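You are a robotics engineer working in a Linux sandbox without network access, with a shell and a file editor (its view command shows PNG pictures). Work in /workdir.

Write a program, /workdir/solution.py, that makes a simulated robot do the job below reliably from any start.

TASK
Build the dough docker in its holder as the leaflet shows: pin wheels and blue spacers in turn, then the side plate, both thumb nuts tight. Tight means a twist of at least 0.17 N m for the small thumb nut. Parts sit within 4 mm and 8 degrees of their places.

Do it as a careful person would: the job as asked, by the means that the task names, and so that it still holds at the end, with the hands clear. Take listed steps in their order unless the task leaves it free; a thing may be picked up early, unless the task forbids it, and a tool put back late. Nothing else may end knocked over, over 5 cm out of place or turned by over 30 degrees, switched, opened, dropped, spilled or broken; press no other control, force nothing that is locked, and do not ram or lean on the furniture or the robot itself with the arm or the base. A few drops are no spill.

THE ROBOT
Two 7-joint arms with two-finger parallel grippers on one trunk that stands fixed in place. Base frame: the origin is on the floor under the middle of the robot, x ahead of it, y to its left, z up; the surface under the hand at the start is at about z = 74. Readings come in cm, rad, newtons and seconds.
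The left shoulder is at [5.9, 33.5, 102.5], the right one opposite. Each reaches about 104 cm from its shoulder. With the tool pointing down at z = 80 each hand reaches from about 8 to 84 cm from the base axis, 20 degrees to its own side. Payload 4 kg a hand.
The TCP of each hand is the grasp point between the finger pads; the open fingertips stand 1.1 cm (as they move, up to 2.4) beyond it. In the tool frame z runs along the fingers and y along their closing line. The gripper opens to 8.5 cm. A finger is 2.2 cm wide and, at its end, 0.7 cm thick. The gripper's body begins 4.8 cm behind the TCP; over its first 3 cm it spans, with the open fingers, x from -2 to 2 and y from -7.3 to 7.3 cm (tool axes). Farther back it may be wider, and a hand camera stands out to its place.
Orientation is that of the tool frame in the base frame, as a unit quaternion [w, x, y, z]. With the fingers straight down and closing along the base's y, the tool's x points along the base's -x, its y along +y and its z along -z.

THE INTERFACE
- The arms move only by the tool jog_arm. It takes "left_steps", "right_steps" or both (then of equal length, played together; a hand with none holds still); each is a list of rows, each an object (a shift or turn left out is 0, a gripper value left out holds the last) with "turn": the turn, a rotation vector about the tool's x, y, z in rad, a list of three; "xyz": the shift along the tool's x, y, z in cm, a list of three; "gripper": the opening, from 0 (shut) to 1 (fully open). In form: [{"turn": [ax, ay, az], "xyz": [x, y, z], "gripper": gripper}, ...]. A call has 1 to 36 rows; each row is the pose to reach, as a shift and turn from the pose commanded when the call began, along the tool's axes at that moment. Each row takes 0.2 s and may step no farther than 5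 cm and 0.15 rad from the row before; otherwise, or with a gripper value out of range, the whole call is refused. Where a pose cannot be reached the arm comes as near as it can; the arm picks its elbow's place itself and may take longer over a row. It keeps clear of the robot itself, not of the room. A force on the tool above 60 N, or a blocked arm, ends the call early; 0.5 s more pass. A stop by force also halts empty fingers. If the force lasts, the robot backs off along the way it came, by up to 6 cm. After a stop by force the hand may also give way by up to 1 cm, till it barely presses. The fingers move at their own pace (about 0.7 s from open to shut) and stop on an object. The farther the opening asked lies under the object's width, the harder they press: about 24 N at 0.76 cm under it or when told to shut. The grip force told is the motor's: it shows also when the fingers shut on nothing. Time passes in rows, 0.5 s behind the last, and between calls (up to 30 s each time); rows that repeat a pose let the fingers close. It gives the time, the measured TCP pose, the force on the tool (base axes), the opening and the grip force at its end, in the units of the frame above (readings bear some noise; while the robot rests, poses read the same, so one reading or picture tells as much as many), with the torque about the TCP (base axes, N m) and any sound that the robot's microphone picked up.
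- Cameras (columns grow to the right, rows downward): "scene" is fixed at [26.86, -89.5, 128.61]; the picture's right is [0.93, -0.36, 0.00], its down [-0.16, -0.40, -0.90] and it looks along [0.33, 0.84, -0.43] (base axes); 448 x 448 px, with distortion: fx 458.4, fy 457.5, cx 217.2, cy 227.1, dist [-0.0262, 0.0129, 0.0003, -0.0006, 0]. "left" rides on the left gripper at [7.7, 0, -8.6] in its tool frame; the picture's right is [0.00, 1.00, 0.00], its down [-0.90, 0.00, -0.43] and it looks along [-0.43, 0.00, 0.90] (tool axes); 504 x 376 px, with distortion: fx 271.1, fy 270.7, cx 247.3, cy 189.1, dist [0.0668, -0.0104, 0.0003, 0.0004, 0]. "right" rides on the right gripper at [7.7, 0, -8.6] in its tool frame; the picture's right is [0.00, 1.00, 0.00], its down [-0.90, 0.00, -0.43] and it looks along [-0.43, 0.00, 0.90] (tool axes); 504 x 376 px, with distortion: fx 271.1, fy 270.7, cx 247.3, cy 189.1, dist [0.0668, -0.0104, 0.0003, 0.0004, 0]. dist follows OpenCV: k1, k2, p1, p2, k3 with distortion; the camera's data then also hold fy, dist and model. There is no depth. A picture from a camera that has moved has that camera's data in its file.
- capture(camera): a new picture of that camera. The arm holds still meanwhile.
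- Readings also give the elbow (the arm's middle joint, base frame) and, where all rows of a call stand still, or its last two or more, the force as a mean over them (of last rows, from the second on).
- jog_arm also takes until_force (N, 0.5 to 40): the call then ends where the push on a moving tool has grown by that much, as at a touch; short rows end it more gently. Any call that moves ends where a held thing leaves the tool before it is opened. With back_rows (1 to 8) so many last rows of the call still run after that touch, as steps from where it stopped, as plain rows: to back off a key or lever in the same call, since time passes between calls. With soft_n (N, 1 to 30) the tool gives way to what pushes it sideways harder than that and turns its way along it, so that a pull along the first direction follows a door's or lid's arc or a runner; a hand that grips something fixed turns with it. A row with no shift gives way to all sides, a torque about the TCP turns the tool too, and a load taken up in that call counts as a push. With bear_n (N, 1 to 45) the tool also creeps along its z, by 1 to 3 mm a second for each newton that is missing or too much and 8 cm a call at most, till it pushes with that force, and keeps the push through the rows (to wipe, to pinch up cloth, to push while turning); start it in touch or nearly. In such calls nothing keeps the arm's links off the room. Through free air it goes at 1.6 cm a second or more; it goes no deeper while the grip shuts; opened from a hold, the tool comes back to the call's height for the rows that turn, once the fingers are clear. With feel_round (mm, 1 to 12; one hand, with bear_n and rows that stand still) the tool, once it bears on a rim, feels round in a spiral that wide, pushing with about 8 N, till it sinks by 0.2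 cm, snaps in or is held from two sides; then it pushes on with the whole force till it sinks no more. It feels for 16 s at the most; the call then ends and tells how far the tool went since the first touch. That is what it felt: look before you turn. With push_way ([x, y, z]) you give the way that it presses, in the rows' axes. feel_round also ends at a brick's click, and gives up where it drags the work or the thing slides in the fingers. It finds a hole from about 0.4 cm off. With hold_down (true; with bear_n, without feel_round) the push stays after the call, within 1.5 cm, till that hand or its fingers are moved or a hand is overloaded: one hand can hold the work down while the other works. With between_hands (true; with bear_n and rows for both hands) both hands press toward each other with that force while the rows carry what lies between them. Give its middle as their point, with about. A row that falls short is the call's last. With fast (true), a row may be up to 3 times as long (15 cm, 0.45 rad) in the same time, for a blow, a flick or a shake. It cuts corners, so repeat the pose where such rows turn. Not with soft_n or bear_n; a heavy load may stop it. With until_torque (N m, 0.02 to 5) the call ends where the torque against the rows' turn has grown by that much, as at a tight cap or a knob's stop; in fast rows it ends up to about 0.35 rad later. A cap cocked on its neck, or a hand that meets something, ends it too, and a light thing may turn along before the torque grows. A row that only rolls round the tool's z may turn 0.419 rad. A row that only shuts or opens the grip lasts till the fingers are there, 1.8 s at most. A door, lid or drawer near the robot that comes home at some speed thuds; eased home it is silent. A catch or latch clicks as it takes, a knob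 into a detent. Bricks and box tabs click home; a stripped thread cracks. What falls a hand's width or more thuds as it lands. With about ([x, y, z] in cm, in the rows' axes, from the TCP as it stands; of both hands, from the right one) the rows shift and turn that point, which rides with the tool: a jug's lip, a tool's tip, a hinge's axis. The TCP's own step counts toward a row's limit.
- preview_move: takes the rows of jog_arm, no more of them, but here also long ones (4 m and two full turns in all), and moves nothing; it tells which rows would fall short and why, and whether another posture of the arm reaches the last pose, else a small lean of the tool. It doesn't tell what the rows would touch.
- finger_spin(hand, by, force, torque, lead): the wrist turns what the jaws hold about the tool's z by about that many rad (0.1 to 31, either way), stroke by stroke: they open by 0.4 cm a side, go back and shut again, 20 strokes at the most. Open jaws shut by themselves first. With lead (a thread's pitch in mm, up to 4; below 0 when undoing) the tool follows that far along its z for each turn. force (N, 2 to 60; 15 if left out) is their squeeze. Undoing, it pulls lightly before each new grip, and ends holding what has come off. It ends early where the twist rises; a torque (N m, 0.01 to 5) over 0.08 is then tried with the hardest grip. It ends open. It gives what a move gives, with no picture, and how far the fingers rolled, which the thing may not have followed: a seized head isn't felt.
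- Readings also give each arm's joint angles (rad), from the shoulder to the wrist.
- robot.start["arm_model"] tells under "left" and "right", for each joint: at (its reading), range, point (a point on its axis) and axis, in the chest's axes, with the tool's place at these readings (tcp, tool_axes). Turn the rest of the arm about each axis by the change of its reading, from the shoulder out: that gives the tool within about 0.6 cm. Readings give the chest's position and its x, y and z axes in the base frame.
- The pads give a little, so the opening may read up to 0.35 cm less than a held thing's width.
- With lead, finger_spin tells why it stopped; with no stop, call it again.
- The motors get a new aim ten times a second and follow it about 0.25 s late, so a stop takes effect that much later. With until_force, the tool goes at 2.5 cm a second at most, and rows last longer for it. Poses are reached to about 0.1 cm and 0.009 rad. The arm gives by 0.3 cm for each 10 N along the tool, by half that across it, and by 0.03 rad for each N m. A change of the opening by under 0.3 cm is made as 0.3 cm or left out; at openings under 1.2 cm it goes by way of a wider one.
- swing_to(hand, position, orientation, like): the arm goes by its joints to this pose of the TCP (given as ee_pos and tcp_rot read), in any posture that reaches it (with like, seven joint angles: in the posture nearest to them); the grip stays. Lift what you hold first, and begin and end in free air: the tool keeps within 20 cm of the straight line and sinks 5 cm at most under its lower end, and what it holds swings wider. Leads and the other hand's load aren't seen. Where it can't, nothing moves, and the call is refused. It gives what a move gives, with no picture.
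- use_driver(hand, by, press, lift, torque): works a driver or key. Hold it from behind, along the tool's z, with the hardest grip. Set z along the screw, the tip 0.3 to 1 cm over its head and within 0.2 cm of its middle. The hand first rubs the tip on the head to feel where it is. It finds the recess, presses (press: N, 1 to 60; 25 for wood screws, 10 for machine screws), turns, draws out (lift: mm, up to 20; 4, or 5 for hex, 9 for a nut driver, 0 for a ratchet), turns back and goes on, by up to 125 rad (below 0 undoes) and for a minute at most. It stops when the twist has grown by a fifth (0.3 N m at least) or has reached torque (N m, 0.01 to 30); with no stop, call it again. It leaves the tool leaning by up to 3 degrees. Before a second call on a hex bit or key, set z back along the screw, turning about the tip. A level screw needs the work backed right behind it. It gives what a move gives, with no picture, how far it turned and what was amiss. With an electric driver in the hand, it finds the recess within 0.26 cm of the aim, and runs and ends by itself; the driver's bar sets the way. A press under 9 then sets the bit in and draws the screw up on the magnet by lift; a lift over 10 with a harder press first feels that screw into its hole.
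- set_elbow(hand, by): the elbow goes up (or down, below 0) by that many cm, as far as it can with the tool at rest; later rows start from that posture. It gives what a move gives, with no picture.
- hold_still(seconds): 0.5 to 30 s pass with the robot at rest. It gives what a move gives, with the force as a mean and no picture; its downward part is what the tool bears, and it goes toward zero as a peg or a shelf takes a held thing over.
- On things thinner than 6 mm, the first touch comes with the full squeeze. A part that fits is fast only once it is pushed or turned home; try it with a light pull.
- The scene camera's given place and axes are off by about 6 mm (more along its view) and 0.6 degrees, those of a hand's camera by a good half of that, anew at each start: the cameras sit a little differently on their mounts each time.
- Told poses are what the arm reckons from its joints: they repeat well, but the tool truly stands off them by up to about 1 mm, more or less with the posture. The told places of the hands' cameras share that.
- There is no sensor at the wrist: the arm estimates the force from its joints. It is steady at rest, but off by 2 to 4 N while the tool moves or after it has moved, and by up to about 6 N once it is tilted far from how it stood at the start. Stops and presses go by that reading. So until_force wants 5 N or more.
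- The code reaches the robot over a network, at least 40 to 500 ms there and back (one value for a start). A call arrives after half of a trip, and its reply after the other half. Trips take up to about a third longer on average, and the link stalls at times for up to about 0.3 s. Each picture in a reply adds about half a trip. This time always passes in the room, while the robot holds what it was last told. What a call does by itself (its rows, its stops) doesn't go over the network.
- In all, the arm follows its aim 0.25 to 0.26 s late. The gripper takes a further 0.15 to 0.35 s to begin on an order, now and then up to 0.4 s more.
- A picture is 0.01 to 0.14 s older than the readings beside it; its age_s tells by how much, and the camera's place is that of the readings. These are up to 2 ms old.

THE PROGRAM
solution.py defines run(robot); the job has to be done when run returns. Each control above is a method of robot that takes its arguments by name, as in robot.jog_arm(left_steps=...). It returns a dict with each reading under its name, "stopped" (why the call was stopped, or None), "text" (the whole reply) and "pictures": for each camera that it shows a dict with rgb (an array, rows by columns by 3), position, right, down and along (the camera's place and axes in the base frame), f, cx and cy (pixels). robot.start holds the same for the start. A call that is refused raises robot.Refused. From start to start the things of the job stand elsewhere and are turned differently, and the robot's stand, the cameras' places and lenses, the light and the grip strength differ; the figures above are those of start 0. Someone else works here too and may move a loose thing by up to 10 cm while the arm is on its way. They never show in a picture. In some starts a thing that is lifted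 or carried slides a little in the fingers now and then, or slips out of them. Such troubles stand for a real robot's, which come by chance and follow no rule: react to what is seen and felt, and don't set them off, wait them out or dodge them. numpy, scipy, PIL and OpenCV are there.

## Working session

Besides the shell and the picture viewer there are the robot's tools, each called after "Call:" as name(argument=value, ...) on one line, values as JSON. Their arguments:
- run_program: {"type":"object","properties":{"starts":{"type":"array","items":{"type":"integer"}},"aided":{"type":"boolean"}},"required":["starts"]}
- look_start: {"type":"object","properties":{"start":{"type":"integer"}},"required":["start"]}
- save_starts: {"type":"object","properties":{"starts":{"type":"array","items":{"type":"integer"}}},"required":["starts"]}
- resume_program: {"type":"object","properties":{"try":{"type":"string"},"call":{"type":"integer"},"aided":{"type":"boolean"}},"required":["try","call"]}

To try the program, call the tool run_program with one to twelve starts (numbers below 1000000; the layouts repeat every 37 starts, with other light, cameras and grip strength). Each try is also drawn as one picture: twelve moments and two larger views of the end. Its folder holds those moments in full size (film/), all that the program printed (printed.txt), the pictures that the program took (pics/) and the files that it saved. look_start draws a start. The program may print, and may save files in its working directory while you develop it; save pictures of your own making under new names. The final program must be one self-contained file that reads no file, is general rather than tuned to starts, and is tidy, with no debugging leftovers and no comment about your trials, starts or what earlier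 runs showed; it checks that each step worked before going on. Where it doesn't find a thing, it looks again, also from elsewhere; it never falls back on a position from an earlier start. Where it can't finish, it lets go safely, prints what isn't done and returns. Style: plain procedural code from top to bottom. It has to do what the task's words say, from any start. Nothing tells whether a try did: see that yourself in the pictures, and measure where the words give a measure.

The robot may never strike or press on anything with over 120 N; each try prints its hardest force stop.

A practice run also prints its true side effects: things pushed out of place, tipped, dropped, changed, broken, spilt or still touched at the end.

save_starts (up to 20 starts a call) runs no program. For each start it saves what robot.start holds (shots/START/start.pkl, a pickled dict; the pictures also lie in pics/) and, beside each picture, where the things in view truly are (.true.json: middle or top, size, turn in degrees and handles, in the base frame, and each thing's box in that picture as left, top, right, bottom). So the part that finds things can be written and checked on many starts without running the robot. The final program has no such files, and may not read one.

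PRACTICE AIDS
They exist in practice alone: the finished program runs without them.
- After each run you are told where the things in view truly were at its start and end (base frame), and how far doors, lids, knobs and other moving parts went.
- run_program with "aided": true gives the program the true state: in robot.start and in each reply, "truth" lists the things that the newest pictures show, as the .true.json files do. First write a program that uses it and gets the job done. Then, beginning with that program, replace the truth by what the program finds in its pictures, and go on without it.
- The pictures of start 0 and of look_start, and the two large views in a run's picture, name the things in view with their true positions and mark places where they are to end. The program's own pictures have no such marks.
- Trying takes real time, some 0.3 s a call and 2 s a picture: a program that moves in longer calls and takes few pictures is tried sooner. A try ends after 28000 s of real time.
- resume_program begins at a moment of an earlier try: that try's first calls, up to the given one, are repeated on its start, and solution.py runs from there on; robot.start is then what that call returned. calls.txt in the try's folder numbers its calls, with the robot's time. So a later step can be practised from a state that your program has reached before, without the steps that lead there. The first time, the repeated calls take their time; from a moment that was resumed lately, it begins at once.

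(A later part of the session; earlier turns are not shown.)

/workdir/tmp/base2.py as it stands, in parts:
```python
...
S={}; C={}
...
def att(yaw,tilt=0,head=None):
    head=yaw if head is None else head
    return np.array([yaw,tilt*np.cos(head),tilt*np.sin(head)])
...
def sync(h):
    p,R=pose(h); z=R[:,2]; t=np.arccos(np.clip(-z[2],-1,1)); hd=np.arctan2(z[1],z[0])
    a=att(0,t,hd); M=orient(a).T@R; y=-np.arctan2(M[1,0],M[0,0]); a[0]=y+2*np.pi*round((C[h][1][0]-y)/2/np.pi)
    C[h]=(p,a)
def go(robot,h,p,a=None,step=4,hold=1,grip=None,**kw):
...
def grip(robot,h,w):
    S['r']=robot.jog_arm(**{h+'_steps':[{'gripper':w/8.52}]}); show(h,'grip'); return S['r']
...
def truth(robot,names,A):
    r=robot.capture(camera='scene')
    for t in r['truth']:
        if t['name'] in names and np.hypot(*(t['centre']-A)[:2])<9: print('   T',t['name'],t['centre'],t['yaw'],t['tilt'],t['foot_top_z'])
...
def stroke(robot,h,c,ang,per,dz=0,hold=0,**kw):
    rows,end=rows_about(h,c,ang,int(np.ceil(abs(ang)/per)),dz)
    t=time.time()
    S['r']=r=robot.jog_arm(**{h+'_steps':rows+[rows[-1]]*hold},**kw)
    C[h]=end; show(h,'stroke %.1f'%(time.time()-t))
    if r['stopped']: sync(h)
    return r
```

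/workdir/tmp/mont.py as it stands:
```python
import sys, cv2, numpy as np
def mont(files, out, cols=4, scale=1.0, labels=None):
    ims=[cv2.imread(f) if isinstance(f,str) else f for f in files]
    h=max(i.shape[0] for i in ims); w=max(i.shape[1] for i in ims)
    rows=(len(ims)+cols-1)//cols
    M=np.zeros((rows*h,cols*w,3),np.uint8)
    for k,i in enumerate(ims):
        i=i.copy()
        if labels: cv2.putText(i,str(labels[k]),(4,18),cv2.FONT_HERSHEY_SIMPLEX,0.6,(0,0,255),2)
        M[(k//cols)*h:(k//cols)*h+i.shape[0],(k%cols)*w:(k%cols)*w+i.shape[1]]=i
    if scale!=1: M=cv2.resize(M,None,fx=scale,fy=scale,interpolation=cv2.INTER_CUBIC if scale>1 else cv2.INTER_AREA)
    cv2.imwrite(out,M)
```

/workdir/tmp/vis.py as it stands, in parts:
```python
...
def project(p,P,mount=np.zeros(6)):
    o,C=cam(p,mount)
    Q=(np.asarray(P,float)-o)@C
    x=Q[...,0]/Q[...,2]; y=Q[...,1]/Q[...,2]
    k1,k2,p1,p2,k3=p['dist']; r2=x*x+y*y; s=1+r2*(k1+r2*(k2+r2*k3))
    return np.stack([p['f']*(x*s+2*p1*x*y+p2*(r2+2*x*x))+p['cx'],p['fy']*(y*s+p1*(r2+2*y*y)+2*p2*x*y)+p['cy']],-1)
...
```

```bash
cd /workdir; grep -n "" runs/008_start0/printed.txt | tail -50 | cut -c1-330
```

```text
59: 591.9 [ 73.69 -43.48  94.54] e [ -1.1   0.2 -14.6] F [-0.3, 1.8, -2.7] M [-0.31, 0.02, -0.13] w 1.37 0.0 [-0.15  1.08  0.01  0.4  -0.01  1.66  0.15] stopped in row 5 (right hand): the held thing left the tool; the commanded pose is now the measured one [('heard', 'thud')]
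60: 595.4 [59.43  1.21 96.32] e [-0.7  0.3  0.1] F [0.0, -0.9, -0.5] M [0.17, -0.08, -0.14] w 1.56 0.1 [ 0.57  0.87  0.    0.78 -0.    1.49 -0.56]  
61: 597.3 [59.4   1.13 94.17] e [-1.  -0.5  0.6] F [-1.7, 0.5, 0.7] M [-0.03, -0.33, 0.07] w 1.56 0.1 [ 0.57  0.87  0.    0.84 -0.    1.43 -0.56]  
62: 600.7 [59.44  1.17 92.08] e [-0.6 -0.1 -0.3] F [0.2, -0.5, 0.3] M [0.09, 0.1, -0.05] w 1.56 0.0 [ 0.57  0.88  0.    0.88  0.    1.37 -0.56]  
63:    ["right joints allow a turn about the tool's z of: [2.793, -4.014]"]
64:   T side plate [59.5, -1.4, 89.2] -90.0 0 [88.9, 89.5]
65:   T small thumb nut [59.5, -3.9, 90.2] -13.0 0 [89.5, 91.0]
66:   T docker frame [59.5, 4.3, 83.2] -90.0 0 [75.8, 90.7]
67: 659.6 [59.5   1.17 92.13] e [ 0.  -0.1  0.2] F [0.6, -1.1, -0.4] M [0.14, 0.08, -0.25] w 1.27 0.1 [ 0.52  0.9  -0.12  0.87  0.09  1.39 -0.04]  [('fingers rolled', 12.008), ('strokes', 6)]
68:    ['fingers rolled: 12.008', 'strokes: 6']
69:   T side plate [59.5, -1.4, 89.2] -90.0 0 [88.9, 89.5]
70:   T small thumb nut [59.5, -4.0, 90.2] -13.0 0 [89.5, 91.0]
71:   T docker frame [59.5, 4.3, 83.2] -90.0 0 [75.8, 90.7]
72: 707.9 [59.43  1.27 92.11] e [-0.7  1.  -0.2] F [0.6, -0.6, 1.4] M [0.13, 0.06, -0.14] w 1.27 0.1 [ 0.73  0.9   0.42  0.9  -0.33  1.4  -2.41]  [('fingers rolled', 12.008), ('strokes', 5)]
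73:    ['fingers rolled: 12.008', 'strokes: 5']
74:   T side plate [59.5, -1.4, 89.2] -90.0 0 [88.9, 89.5]
75:   T small thumb nut [59.5, -3.9, 90.2] -13.0 0 [89.5, 91.0]
76:   T docker frame [59.5, 4.3, 83.2] -90.0 0 [75.8, 90.7]
77: 765.0 [59.46  1.25 92.09] e [ 0.3 -0.2 -0.2] F [-2.6, 0.8, -1.4] M [-0.09, -0.24, -0.28] w 1.27 0.1 [ 0.69  0.89  0.31  0.9  -0.24  1.38 -1.9 ]  [('fingers rolled', 12.008), ('strokes', 5)]
78:    ['fingers rolled: 12.008', 'strokes: 5']
79:   T side plate [59.4, -1.4, 89.2] -90.0 0 [88.9, 89.5]
80:   T small thumb nut [59.5, -4.0, 90.2] -13.0 0 [89.5, 91.0]
81:   T docker frame [59.5, 4.3, 83.2] -90.0 0 [75.8, 90.7]
82: 822.7 [59.45  1.27 92.06] e [-0.1  0.2 -0.3] F [-0.3, 1.4, -1.7] M [-0.19, 0.14, -0.22] w 1.27 0.1 [ 0.65  0.88  0.19  0.9  -0.14  1.37 -1.39]  [('fingers rolled', 12.008), ('strokes', 5)]
83:    ['fingers rolled: 12.008', 'strokes: 5']
84:   T side plate [59.4, -1.4, 89.2] -90.0 0 [88.9, 89.5]
85:   T small thumb nut [59.5, -3.9, 90.2] -13.0 0 [89.5, 91.0]
86:   T docker frame [59.5, 4.3, 83.2] -90.0 0 [75.8, 90.7]
87: 880.6 [59.48  1.25 92.07] e [ 0.3 -0.2  0.1] F [0.4, 2.0, 0.4] M [-0.3, 0.08, -0.28] w 1.27 0.1 [ 0.6   0.88  0.07  0.9  -0.05  1.36 -0.87]  [('fingers rolled', 12.008), ('strokes', 6)]
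88:    ['fingers rolled: 12.008', 'strokes: 6']
89:   T side plate [59.5, -1.4, 89.2] -90.0 0 [88.9, 89.5]
90:   T small thumb nut [59.5, -3.9, 90.2] -13.0 0 [89.5, 91.0]
91:   T docker frame [59.5, 4.3, 83.2] -90.0 0 [75.8, 90.7]
92: 938.7 [59.43  1.17 92.12] e [-0.5 -0.8  0.5] F [-1.0, 1.1, -1.5] M [-0.32, -0.06, -0.27] w 1.27 0.0 [ 0.55  0.87 -0.05  0.91  0.04  1.34 -0.34]  [('fingers rolled', 12.008), ('strokes', 6)]
93:    ['fingers rolled: 12.008', 'strokes: 6']
94:   T side plate [59.5, -1.4, 89.2] -90.0 0 [88.9, 89.5]
95:   T small thumb nut [59.5, -4.0, 90.2] -13.0 0 [89.5, 91.0]
96:   T docker frame [59.5, 4.3, 83.2] -90.0 0 [75.8, 90.7]
97: 987.3 [59.32  1.41 92.1 ] e [-1.1  2.4 -0.2] F [0.1, -0.6, -1.2] M [0.08, -0.06, -0.24] w 1.27 0.0 [ 0.76  0.89  0.49  0.92 -0.38  1.39 -2.69]  [('fingers rolled', 12.008), ('strokes', 5)]
98:    ['fingers rolled: 12.008', 'strokes: 5']
99:   T side plate [59.5, -1.4, 89.2] -90.0 0 [88.9, 89.5]
100:   T small thumb nut [59.5, -3.9, 90.2] -13.0 0 [89.5, 91.0]
101:   T docker frame [59.5, 4.3, 83.2] -90.0 0 [75.8, 90.7]
102: 1045.0 [59.33  1.33 92.21] e [ 0.1 -0.8  1.1] F [-0.6, -0.4, 0.2] M [-0.04, -0.19, -0.12] w 1.27 0.1 [ 0.72  0.88  0.38  0.92 -0.28  1.36 -2.17]  [('fingers rolled', 12.008), ('strokes', 5)]
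103:    ['fingers rolled: 12.008', 'strokes: 5']
104:   T side plate [59.5, -1.4, 89.2] -90.0 0 [88.9, 89.5]
105:   T small thumb nut [59.5, -3.9, 90.2] -13.0 0 [89.5, 91.0]
106:   T docker frame [59.5, 4.3, 83.2] -90.0 0 [75.8, 90.7]
107: 1047.1 [59.49  1.14 96.02] e [-0.1 -0.4  0.2] F [0.3, 1.3, -1.5] M [-0.25, -0.06, -0.2] w 1.27 0.1 [ 0.71  0.86  0.38  0.84 -0.28  1.47 -2.18]  
108: 1050.8 [ 51.84 -27.98  97.86] e [-1.6  0.2 -1.4] F [0.9, -1.5, -0.4] M [0.26, 0.25, -0.34] w 1.27 0.1 [ 0.12  0.41  0.02  1.55 -0.01  1.17 -0.1 ]  
```

```bash
cd /workdir; grep -n "53[0-9]\.[0-9] s\|54[0-9]\.[0-9] s" runs/009_start0/calls.txt
cat tmp/base2.py > solution.py; cat >> solution.py <<'E'
def run(robot):
    S['r']=robot.start
    h='right'
    A=np.array([59.55,-4.04,0]); B=np.array([59.5,1.18,0])
    C[h]=(np.array([52,-28,98.]),att(2.0)); sync(h); print(C[h])
    for k in range(22):
        grip(robot,h,0)
        m0=S['r'][h+'_moment'][2]
        r=stroke(robot,h,C[h][0],-0.1,0.05,hold=0); m1=r[h+'_moment'][2]
        S['r']=r=robot.hold_still(seconds=.5); m2=r[h+'_moment'][2]
        r=grip(robot,h,3.3); m3=r[h+'_moment'][2]
        print('TWIST',k,m0,m1,m2,m3,round(m1-m3,2),round(m2-m3,2))
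        truth(robot,['small thumb nut'],A)
        if m1-m3>0.55: break
    go(robot,h,C[h][0]+[0,0,4])
E
```

```text
283:283 531.6 s hold_still
284:284 533.0 s jog_arm
285:285 534.8 s hold_still
286:286 536.2 s jog_arm
287:287 537.8 s jog_arm
288:288 538.1 s capture
289:289 539.7 s jog_arm
290:290 540.0 s capture
291:291 541.4 s jog_arm
292:292 545.8 s jog_arm
293:293 546.8 s jog_arm
294:294 548.0 s jog_arm
295:295 549.6 s jog_arm
296:296 549.9 s capture
```

Call:
resume_program(try="009_start0", call=289, aided=true)

```text
start 0: the program ran to its end; ended at 675 s after 111 calls; force stops 0; side effects: none; picture: runs/010_start0/film.png
truly, at the start (base frame, cm): pin wheel middle [52.5, 43.7, 76.3], turned -79.0 degrees; spacer ring middle [55.6, -16.0, 76.2], turned -77.0 degrees; pin wheel middle [54.2, 34.4, 76.3], turned -72.0 degrees; spacer ring middle [56.8, -21.3, 76.2], turned -77.0 degrees; pin wheel middle [56.0, 25.1, 76.3], turned -65.0 degrees; spacer ring middle [58.1, -26.7, 76.2], turned -77.0 degrees; pin wheel middle [61.3, 45.4, 76.3], turned -58.0 degrees; spacer ring middle [50.2, -17.2, 76.2], turned -77.0 degrees; pin wheel middle [63.1, 36.1, 76.3], turned -51.0 degrees; spacer ring middle [51.5, -22.6, 76.2], turned -77.0 degrees; pin wheel middle [64.8, 26.8, 76.3], turned -44.0 degrees; spacer ring middle [52.7, -27.9, 76.2], turned -77.0 degrees; side plate middle [45.1, -24.0, 76.1], turned -77.0 degrees; small thumb nut middle [51.8, -39.9, 75.7], turned 9.0 degrees; small thumb nut middle [73.8, -43.5, 74.7], turned -22.0 degrees; docker frame middle [59.5, 4.3, 83.2], turned -90.0 degrees
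truly, at the end (base frame, cm): pin wheel middle [59.5, -4.0, 81.2], turned -135.0 degrees; pin wheel middle [59.5, -4.0, 79.2], turned -135.0 degrees; pin wheel middle [59.5, -3.9, 77.2], turned -135.0 degrees; pin wheel middle [59.5, -3.9, 83.2], turned -135.0 degrees; spacer ring middle [59.5, -4.0, 84.2], turned -1.0 degrees; pin wheel middle [59.5, -4.0, 85.2], turned -136.0 degrees; spacer ring middle [59.5, -4.0, 86.1], turned -1.0 degrees; pin wheel middle [59.5, -4.0, 87.1], turned -136.0 degrees; spacer ring middle [59.5, -4.0, 88.1], turned -3.0 degrees; side plate middle [59.5, -1.4, 89.2], turned -90.0 degrees; small thumb nut middle [59.5, -3.9, 90.2], turned 168.0 degrees; small thumb nut middle [73.8, -43.5, 74.7], turned -22.0 degrees; docker frame middle [59.5, 4.3, 83.2], turned -90.0 degrees; docker holder middle [59.5, 2.0, 78.5], turned -90.0 degrees; parts board middle [58.6, 35.2, 75.2], turned -79.0 degrees; dough docker leaflet middle [87.6, -6.9, 87.3], turned -86.0 degrees
1.01  1.61 -2.96]  
TWIST 17 -0.23 0.08 -0.04 -0.22 0.3 0.18
   T small thumb nut [59.5, -4.0, 90.2] 169.0 0 [89.5, 91.0]
grip 651.8 [59.56 -4.01 92.35] e [ 0.1 -0.2  0. ] F [-0.1, -0.7, -0.4] M [0.06, -0.05, -0.16] w 2.35 24.1 [ 0.96  1.06  1.31  1.06 -1.01  1.61 -2.96]  
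stroke 7.1 652.9 [59.56 -4.01 92.35] e [ 0.1 -0.2  0. ] F [-1.6, -1.5, 0.4] M [0.18, -0.22, 0.03] w 2.4 23.7 [ 0.96  1.06  1.32  1.06 -1.02  1.61 -3.04]  
grip 655.6 [59.56 -4.02 92.36] e [ 0.1 -0.3  0.1] F [-1.6, -0.3, 1.0] M [0.01, -0.22, -0.19] w 3.31 0.0 [ 0.96  1.06  1.32  1.07 -1.02  1.61 -3.04]  
TWIST 18 -0.16 0.03 -0.04 -0.19 0.22 0.15
   T small thumb nut [59.5, -4.0, 90.2] 168.0 0 [89.5, 91.0]
grip 657.5 [59.56 -4.03 92.35] e [ 0.1 -0.4  0. ] F [0.2, 0.3, -0.8] M [-0.08, 0.01, -0.25] w 2.4 23.6 [ 0.96  1.06  1.32  1.06 -1.02  1.61 -3.05]  
stroke 11.6 658.7 [59.54 -4.   92.38] e [-0.1 -0.1  0.3] F [-0.1, -0.1, 1.3] M [-0.25, 0.01, -0.03] w 2.45 24.0 [ 0.99  1.25  1.72  1.07 -1.36  1.85 -3.05]  
grip 661.4 [59.56 -3.97 92.38] e [0.1 0.2 0.3] F [-1.1, -0.6, 1.2] M [-0.03, -0.13, -0.24] w 3.36 0.0 [ 0.99  1.25  1.72  1.06 -1.36  1.85 -3.05]  
TWIST 19 -0.25 -0.03 -0.1 -0.24 0.21 0.14
   T small thumb nut [59.5, -4.0, 90.2] 168.0 0 [89.5, 91.0]
grip 663.3 [59.56 -4.   92.39] e [ 0.1 -0.1  0.4] F [-0.8, -1.4, 1.0] M [0.02, -0.1, -0.19] w 2.45 23.6 [ 0.98  1.25  1.72  1.06 -1.36  1.85 -3.05]  
stroke 9.2 664.5 [59.47 -3.97 92.39] e [-0.8  0.2  0.4] F [-0.1, -2.5, 3.9] M [0.12, -0.27, 0.02] w 2.47 23.8 [ 0.98  1.31  1.85  1.07 -1.48  1.93 -3.06]  
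grip 667.2 [59.46 -3.98 92.26] e [-0.9  0.1 -0.9] F [0.8, 0.0, 1.2] M [-0.12, 0.07, -0.14] w 3.29 0.1 [ 0.97  1.31  1.84  1.06 -1.48  1.93 -3.06]  
TWIST 20 -0.19 0.02 -0.01 -0.14 0.16 0.13
   T small thumb nut [59.5, -4.0, 90.2] 168.0 0 [89.5, 91.0]
grip 669.1 [59.47 -3.99 92.3 ] e [-0.8  0.  -0.5] F [0.8, -0.1, 1.5] M [-0.14, 0.08, -0.12] w 2.47 23.7 [ 0.97  1.31  1.85  1.06 -1.48  1.93 -3.06]  
stroke 5.2 670.3 [59.28 -3.97 92.34] e [-2.7  0.2 -0.1] F [0.8, -2.0, 2.4] M [0.05, -0.05, -0.04] w 2.47 24.0 [ 0.98  1.31  1.85  1.07 -1.47  1.93 -3.05]  
grip 673.0 [59.2 -3.8 92.2] e [-3.5  1.9 -1.5] F [1.0, -0.3, 0.8] M [0.09, 0.17, -0.25] w 3.29 0.0 [ 0.98  1.31  1.85  1.07 -1.47  1.93 -3.06]  
TWIST 21 -0.12 -0.04 -0.03 -0.25 0.21 0.22
   T small thumb nut [59.5, -3.9, 90.2] 168.0 0 [89.5, 91.0]
 674.9 [59.13 -4.04 94.09] e [ -4.2  -0.5 -22.6] F [-0.5, -1.1, 0.4] M [0.14, -0.05, -0.2] w 3.29 0.1 [ 0.95  1.35  2.01  1.05 -1.6   2.05 -3.06]
```

```bash
cd /workdir; grep -A1 TWIST runs/010_start0/printed.txt | grep -v '^--' | paste - - | cut -c1-200; grep stroke runs/010_start0/printed.txt | cut -c1-200
```

```text
TWIST 0 -0.31 -0.22 -0.23 -0.23 0.01 0.0	   T small thumb nut [59.5, -4.0, 90.3] -142.0 0 [89.5, 91.0]
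TWIST 1 -0.23 -0.18 -0.21 -0.21 0.03 0.0	   T small thumb nut [59.5, -4.0, 90.2] -147.0 0 [89.5, 91.0]
TWIST 2 -0.23 -0.02 -0.03 -0.04 0.02 0.01	   T small thumb nut [59.5, -4.0, 90.2] -153.0 0 [89.5, 91.0]
TWIST 3 -0.07 -0.14 -0.15 -0.18 0.04 0.03	   T small thumb nut [59.5, -4.0, 90.2] -159.0 0 [89.5, 91.0]
TWIST 4 -0.17 -0.08 -0.12 -0.16 0.08 0.04	   T small thumb nut [59.5, -4.0, 90.2] -165.0 0 [89.5, 91.0]
TWIST 5 -0.15 -0.11 -0.16 -0.21 0.1 0.05	   T small thumb nut [59.5, -4.0, 90.2] -170.0 0 [89.5, 91.0]
TWIST 6 -0.19 -0.18 -0.25 -0.28 0.1 0.03	   T small thumb nut [59.5, -4.0, 90.2] -176.0 0 [89.5, 91.0]
TWIST 7 -0.29 0.05 -0.06 -0.25 0.3 0.19	   T small thumb nut [59.5, -4.0, 90.2] 179.0 0 [89.5, 91.0]
TWIST 8 -0.24 0.07 -0.09 -0.2 0.27 0.11	   T small thumb nut [59.5, -4.0, 90.2] 174.0 0 [89.5, 91.0]
TWIST 9 -0.19 0.02 -0.13 -0.28 0.3 0.15	   T small thumb nut [59.5, -4.0, 90.2] 170.0 0 [89.5, 91.0]
TWIST 10 -0.16 0.01 -0.08 -0.19 0.2 0.11	   T small thumb nut [59.5, -4.0, 90.2] 170.0 0 [89.5, 91.0]
TWIST 11 -0.18 -0.03 -0.05 -0.23 0.2 0.18	   T small thumb nut [59.5, -4.0, 90.2] 169.0 0 [89.5, 91.0]
TWIST 12 -0.21 -0.14 -0.18 -0.29 0.15 0.11	   T small thumb nut [59.5, -4.0, 90.2] 169.0 0 [89.5, 91.0]
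TWIST 13 -0.3 0.01 0.0 -0.04 0.05 0.04	   T small thumb nut [59.5, -4.0, 90.2] 169.0 0 [89.5, 91.0]
TWIST 14 -0.05 -0.11 -0.11 -0.12 0.01 0.01	   T small thumb nut [59.5, -4.0, 90.2] 169.0 0 [89.5, 91.0]
TWIST 15 -0.14 -0.18 -0.19 -0.17 -0.01 -0.02	   T small thumb nut [59.5, -4.0, 90.2] 169.0 0 [89.5, 91.0]
TWIST 16 -0.21 -0.3 -0.27 -0.2 -0.1 -0.07	   T small thumb nut [59.5, -4.0, 90.2] 169.0 0 [89.5, 91.0]
TWIST 17 -0.23 0.08 -0.04 -0.22 0.3 0.18	   T small thumb nut [59.5, -4.0, 90.2] 169.0 0 [89.5, 91.0]
TWIST 18 -0.16 0.03 -0.04 -0.19 0.22 0.15	   T small thumb nut [59.5, -4.0, 90.2] 168.0 0 [89.5, 91.0]
TWIST 19 -0.25 -0.03 -0.1 -0.24 0.21 0.14	   T small thumb nut [59.5, -4.0, 90.2] 168.0 0 [89.5, 91.0]
TWIST 20 -0.19 0.02 -0.01 -0.14 0.16 0.13	   T small thumb nut [59.5, -4.0, 90.2] 168.0 0 [89.5, 91.0]
TWIST 21 -0.12 -0.04 -0.03 -0.25 0.21 0.22	   T small thumb nut [59.5, -3.9, 90.2] 168.0 0 [89.5, 91.0]
stroke 9.3 548.6 [59.55 -4.   92.35] e [ 0.  -0.1  0. ] F [-1.0, 1.6, 0.1] M [-0.13, -0.09, -0.22] w 2.33 23.8 [ 0.89  0.97  1.04  1.03 -0.8   1.51 -1.35]  
stroke 8.2 554.3 [59.55 -4.   92.35] e [ 0.  -0.1  0. ] F [-1.1, -0.8, 1.7] M [0.27, -0.2, -0.18] w 2.33 23.6 [ 0.9   0.97  1.05  1.04 -0.81  1.51 -1.44]  
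stroke 10.7 560.2 [59.54 -4.   92.35] e [-0.1 -0.1  0. ] F [0.3, 2.6, 1.3] M [-0.27, 0.11, -0.02] w 2.33 23.6 [ 0.91  0.98  1.09  1.04 -0.84  1.53 -1.52]  
stroke 8.9 566.1 [59.54 -4.   92.35] e [-0.1 -0.1  0. ] F [-1.0, 1.1, 1.9] M [-0.3, -0.12, -0.14] w 2.33 23.5 [ 0.91  0.99  1.1   1.04 -0.85  1.53 -1.62]  
stroke 8.1 571.9 [59.53 -4.   92.36] e [-0.2 -0.1  0.1] F [0.1, 1.9, 0.9] M [-0.32, 0.06, -0.08] w 2.33 24.0 [ 0.92  0.99  1.11  1.04 -0.86  1.54 -1.72]  
stroke 5.5 577.6 [59.53 -4.   92.36] e [-0.2 -0.1  0.1] F [1.5, 1.8, 0.2] M [-0.21, 0.3, -0.11] w 2.33 23.7 [ 0.92  0.99  1.13  1.04 -0.87  1.54 -1.81]  
stroke 5.9 583.1 [59.51 -4.   92.36] e [-0.4 -0.1  0.1] F [0.8, -0.2, -0.2] M [0.07, 0.15, -0.18] w 2.33 24.1 [ 0.92  1.    1.14  1.05 -0.88  1.54 -1.9 ]  
stroke 5.2 588.8 [59.5  -3.99 92.36] e [-0.5  0.   0.1] F [0.2, 0.2, 0.8] M [0.06, 0.26, 0.05] w 2.33 23.6 [ 0.93  1.    1.15  1.05 -0.89  1.55 -2.  ]  
stroke 6.7 594.5 [59.52 -3.98 92.38] e [-0.3  0.1  0.3] F [-0.7, -0.4, -0.1] M [0.2, 0.08, 0.07] w 2.33 23.9 [ 0.93  1.01  1.19  1.05 -0.92  1.56 -2.08]  
stroke 6.6 600.4 [59.52 -3.97 92.38] e [-0.3  0.2  0.3] F [-0.4, -0.5, -0.8] M [0.11, 0.07, 0.02] w 2.35 24.0 [ 0.94  1.02  1.2   1.05 -0.93  1.57 -2.17]  
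stroke 6.1 606.1 [59.56 -3.94 92.38] e [0.1 0.5 0.3] F [-1.4, 1.2, -0.1] M [-0.11, -0.1, 0.01] w 2.4 23.9 [ 0.94  1.02  1.21  1.05 -0.94  1.57 -2.28]  
stroke 5.8 611.6 [59.56 -3.96 92.38] e [0.1 0.3 0.3] F [0.6, -1.0, -0.7] M [0.06, 0.05, -0.03] w 2.47 23.7 [ 0.94  1.03  1.23  1.05 -0.94  1.57 -2.37]  
stroke 5.6 617.4 [59.57 -3.95 92.39] e [0.2 0.4 0.4] F [-0.4, -1.1, -0.4] M [0.0, -0.03, -0.14] w 2.47 23.8 [ 0.94  1.03  1.23  1.05 -0.95  1.58 -2.47]  
stroke 5.8 623.6 [59.59 -3.95 92.39] e [0.4 0.4 0.4] F [-0.4, -1.7, -0.4] M [0.16, -0.14, 0.01] w 2.47 24.0 [ 0.95  1.04  1.25  1.05 -0.96  1.58 -2.57]  
stroke 6.3 629.8 [59.58 -3.99 92.4 ] e [0.3 0.  0.5] F [-0.1, 0.6, 1.0] M [-0.03, 0.13, -0.11] w 2.47 23.7 [ 0.95  1.05  1.28  1.06 -0.99  1.6  -2.66]  
stroke 5.9 635.9 [59.57 -4.   92.33] e [ 0.2 -0.1 -0.2] F [-0.2, 0.3, 1.2] M [-0.1, -0.01, -0.18] w 2.4 24.3 [ 0.96  1.05  1.29  1.06 -1.    1.6  -2.76]  
stroke 5.7 641.6 [59.58 -4.01 92.35] e [ 0.3 -0.2  0. ] F [-1.0, -0.2, 0.3] M [-0.21, -0.14, -0.3] w 2.33 24.0 [ 0.96  1.06  1.3   1.06 -1.    1.61 -2.85]  
stroke 7.7 647.4 [59.56 -3.99 92.35] e [0.1 0.  0. ] F [0.5, -0.7, 0.1] M [0.08, -0.05, 0.08] w 2.33 24.0 [ 0.96  1.06  1.31  1.06 -1.01  1.61 -2.94]  
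stroke 7.1 652.9 [59.56 -4.01 92.35] e [ 0.1 -0.2  0. ] F [-1.6, -1.5, 0.4] M [0.18, -0.22, 0.03] w 2.4 23.7 [ 0.96  1.06  1.32  1.06 -1.02  1.61 -3.04]  
stroke 11.6 658.7 [59.54 -4.   92.38] e [-0.1 -0.1  0.3] F [-0.1, -0.1, 1.3] M [-0.25, 0.01, -0.03] w 2.45 24.0 [ 0.99  1.25  1.72  1.07 -1.36  1.85 -3.05]  
stroke 9.2 664.5 [59.47 -3.97 92.39] e [-0.8  0.2  0.4] F [-0.1, -2.5, 3.9] M [0.12, -0.27, 0.02] w 2.47 23.8 [ 0.98  1.31  1.85  1.07 -1.48  1.93 -3.06]  
stroke 5.2 670.3 [59.28 -3.97 92.34] e [-2.7  0.2 -0.1] F [0.8, -2.0, 2.4] M [0.05, -0.05, -0.04] w 2.47 24.0 [ 0.98  1.31  1.85  1.07 -1.47  1.93 -3.05]  
```

```bash
cd /workdir; python3 - <<'E'
import sys; sys.path.insert(0,'tmp')
from mont import *
mont([f'shots/{s}/pics/000_scene.png' for s in range(37)],'tmp/a.png',8,0.55,list(range(37)))
import pickle,glob
ims=[]
for f in sorted(glob.glob('runs/004_start0/snap*grip*.pkl')):
    d=pickle.load(open(f,'rb')); print(f,d['h'],d['r']['right_ee_pos'],d['r']['right_tcp_rot'],d['r']['right_width'],d['r']['left_ee_pos'],d['r']['left_tcp_rot'],d['r']['left_width'])
    ims.append(d['p']['rgb'][...,::-1].copy())
mont(ims,'tmp/b.png',3,1)
E
```

```text
runs/004_start0/snap001_gripside.pkl left [49.96, -10.04, 99.95] [-0.001, 0.0, 1.0, 0.0] 8.52 [49.74, 15.18, 106.29] [0.175, 0.604, 0.758, -0.173] 8.52
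runs/004_start0/snap002_gripfront.pkl left [49.99, -9.96, 100.05] [0.0, 0.707, 0.707, 0.001] 8.52 [49.74, 15.18, 106.28] [0.175, 0.604, 0.758, -0.173] 8.52
runs/004_start0/snap004_gripfront.pkl left [49.99, -9.97, 100.05] [0.0, 0.707, 0.707, 0.001] 5.33 [49.74, 15.18, 106.28] [0.175, 0.604, 0.758, -0.173] 8.52
runs/004_start0/snap006_gripfront.pkl left [50.04, -10.04, 99.97] [0.0, 0.707, 0.707, 0.001] 1.99 [49.74, 15.18, 106.28] [0.175, 0.604, 0.758, -0.173] 8.52
runs/004_start0/snap008_gripfront.pkl left [50.04, -10.03, 99.99] [0.002, 0.707, 0.707, -0.003] 0.0 [49.74, 15.18, 106.28] [0.175, 0.604, 0.758, -0.173] 8.52
runs/004_start0/snap010_gripside.pkl left [50.0, -10.01, 99.97] [-0.003, 1.0, 0.002, -0.002] 8.52 [49.74, 15.18, 106.28] [0.175, 0.604, 0.758, -0.173] 8.52
```

View /workdir/tmp/a.png

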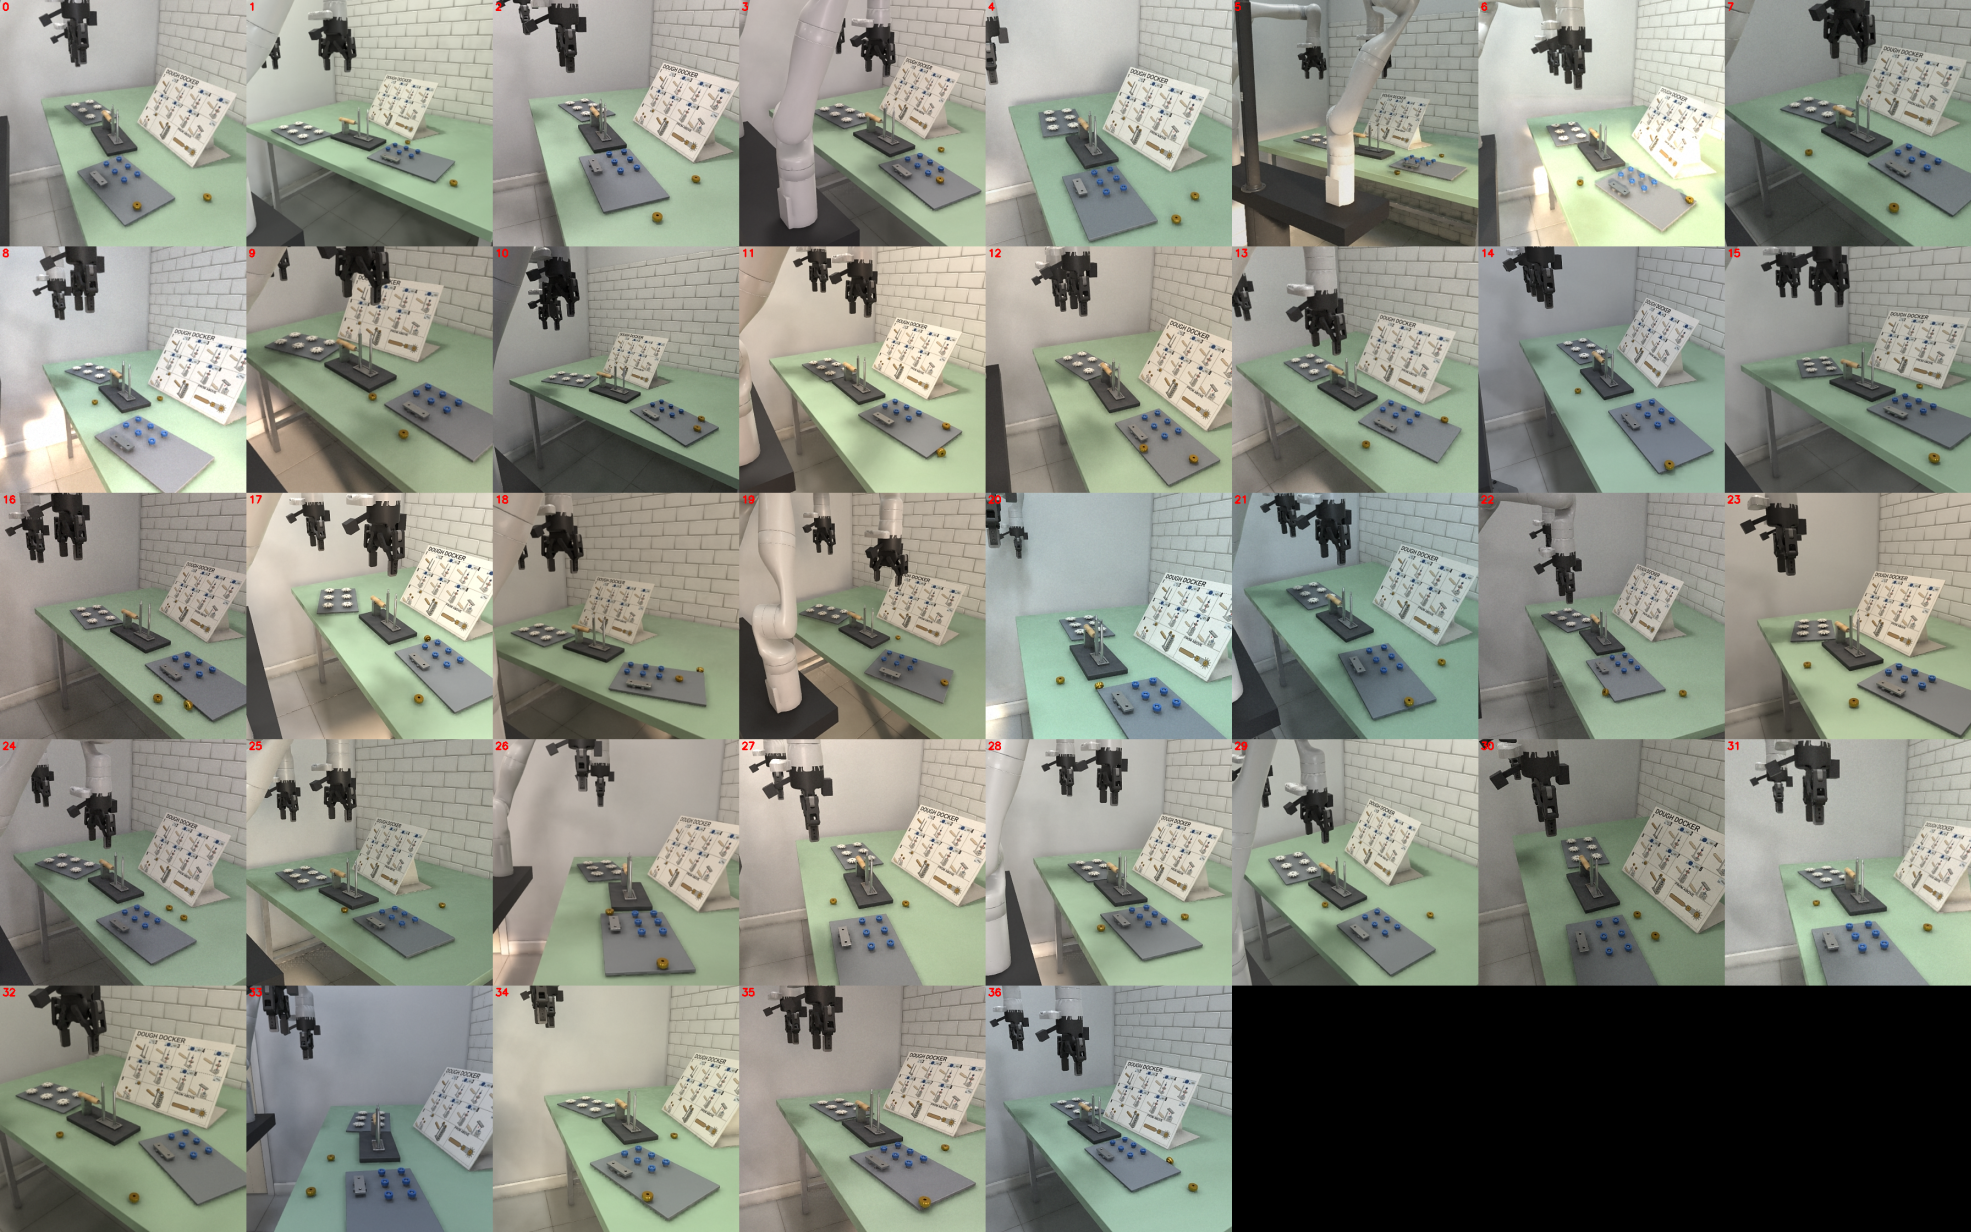

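View /workdir/tmp/b.png

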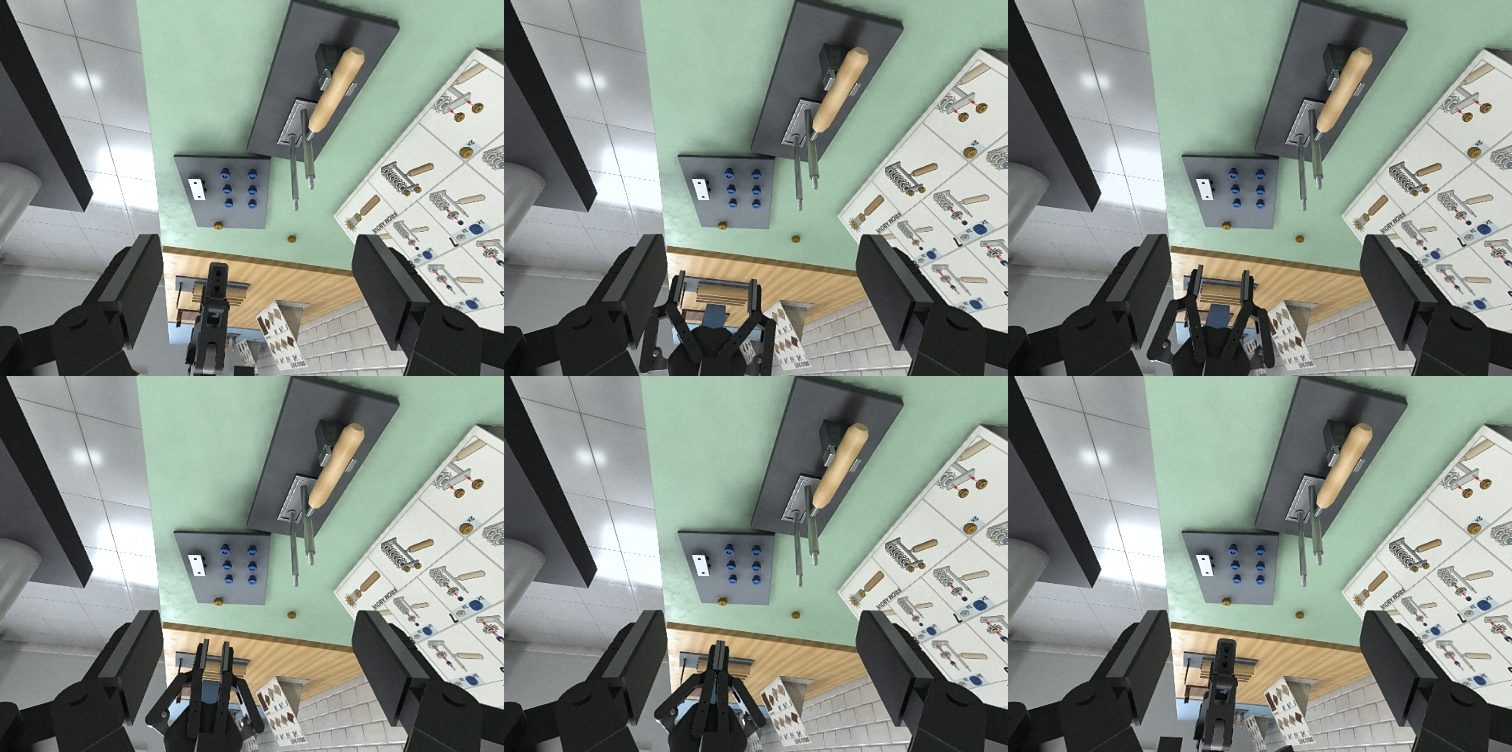

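```bash
cd /workdir; python3 - <<'E'
import sys; sys.path.insert(0,'tmp')
from vis import *
from mont import *
ims=[]
def rect(p,T,R,ax,m=np.zeros(6)):
    s=25
    a,z=np.meshgrid(np.arange(-12,12,1/s),np.arange(-20,4,1/s))
    P=T+a[...,None]*R[:,ax]+z[...,None]*R[:,2]
    u=project(p,P,m).astype(np.float32)
    im=cv2.remap(np.ascontiguousarray(p['rgb'][...,::-1]),u[...,0],u[...,1],cv2.INTER_CUBIC)
    im=(255*(im/255.)**.5).astype(np.uint8)
    for k in range(-12,12,2): cv2.line(im,((k+12)*s,0),((k+12)*s,600),(0,0,255) if k==0 else (255,200,0),1)
    for k in range(-20,4,2): cv2.line(im,(0,(k+20)*s),(600,(k+20)*s),(0,0,255) if k==0 else (255,200,0),1)
    return im
for f in sorted(glob.glob('runs/004_start0/snap*grip*.pkl'))[:4]:
    d=pickle.load(open(f,'rb')); q=d['r']['right_tcp_rot']; R=Rot.from_quat([q[1],q[2],q[3],q[0]]).as_matrix()
    ims.append(rect(d['p'],np.array(d['r']['right_ee_pos']),R,0 if 'side' in f else 1))
for s in (9,30,27,13):
    st=pickle.load(open(f'shots/{s}/start.pkl','rb')); q=st['right_tcp_rot']; R=Rot.from_quat([q[1],q[2],q[3],q[0]]).as_matrix()
    ims.append(rect(st['pictures']['scene'],np.array(st['right_ee_pos']),R,0))
mont(ims,'tmp/a.png',4,.8)
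E
```

```text
(no output)
```

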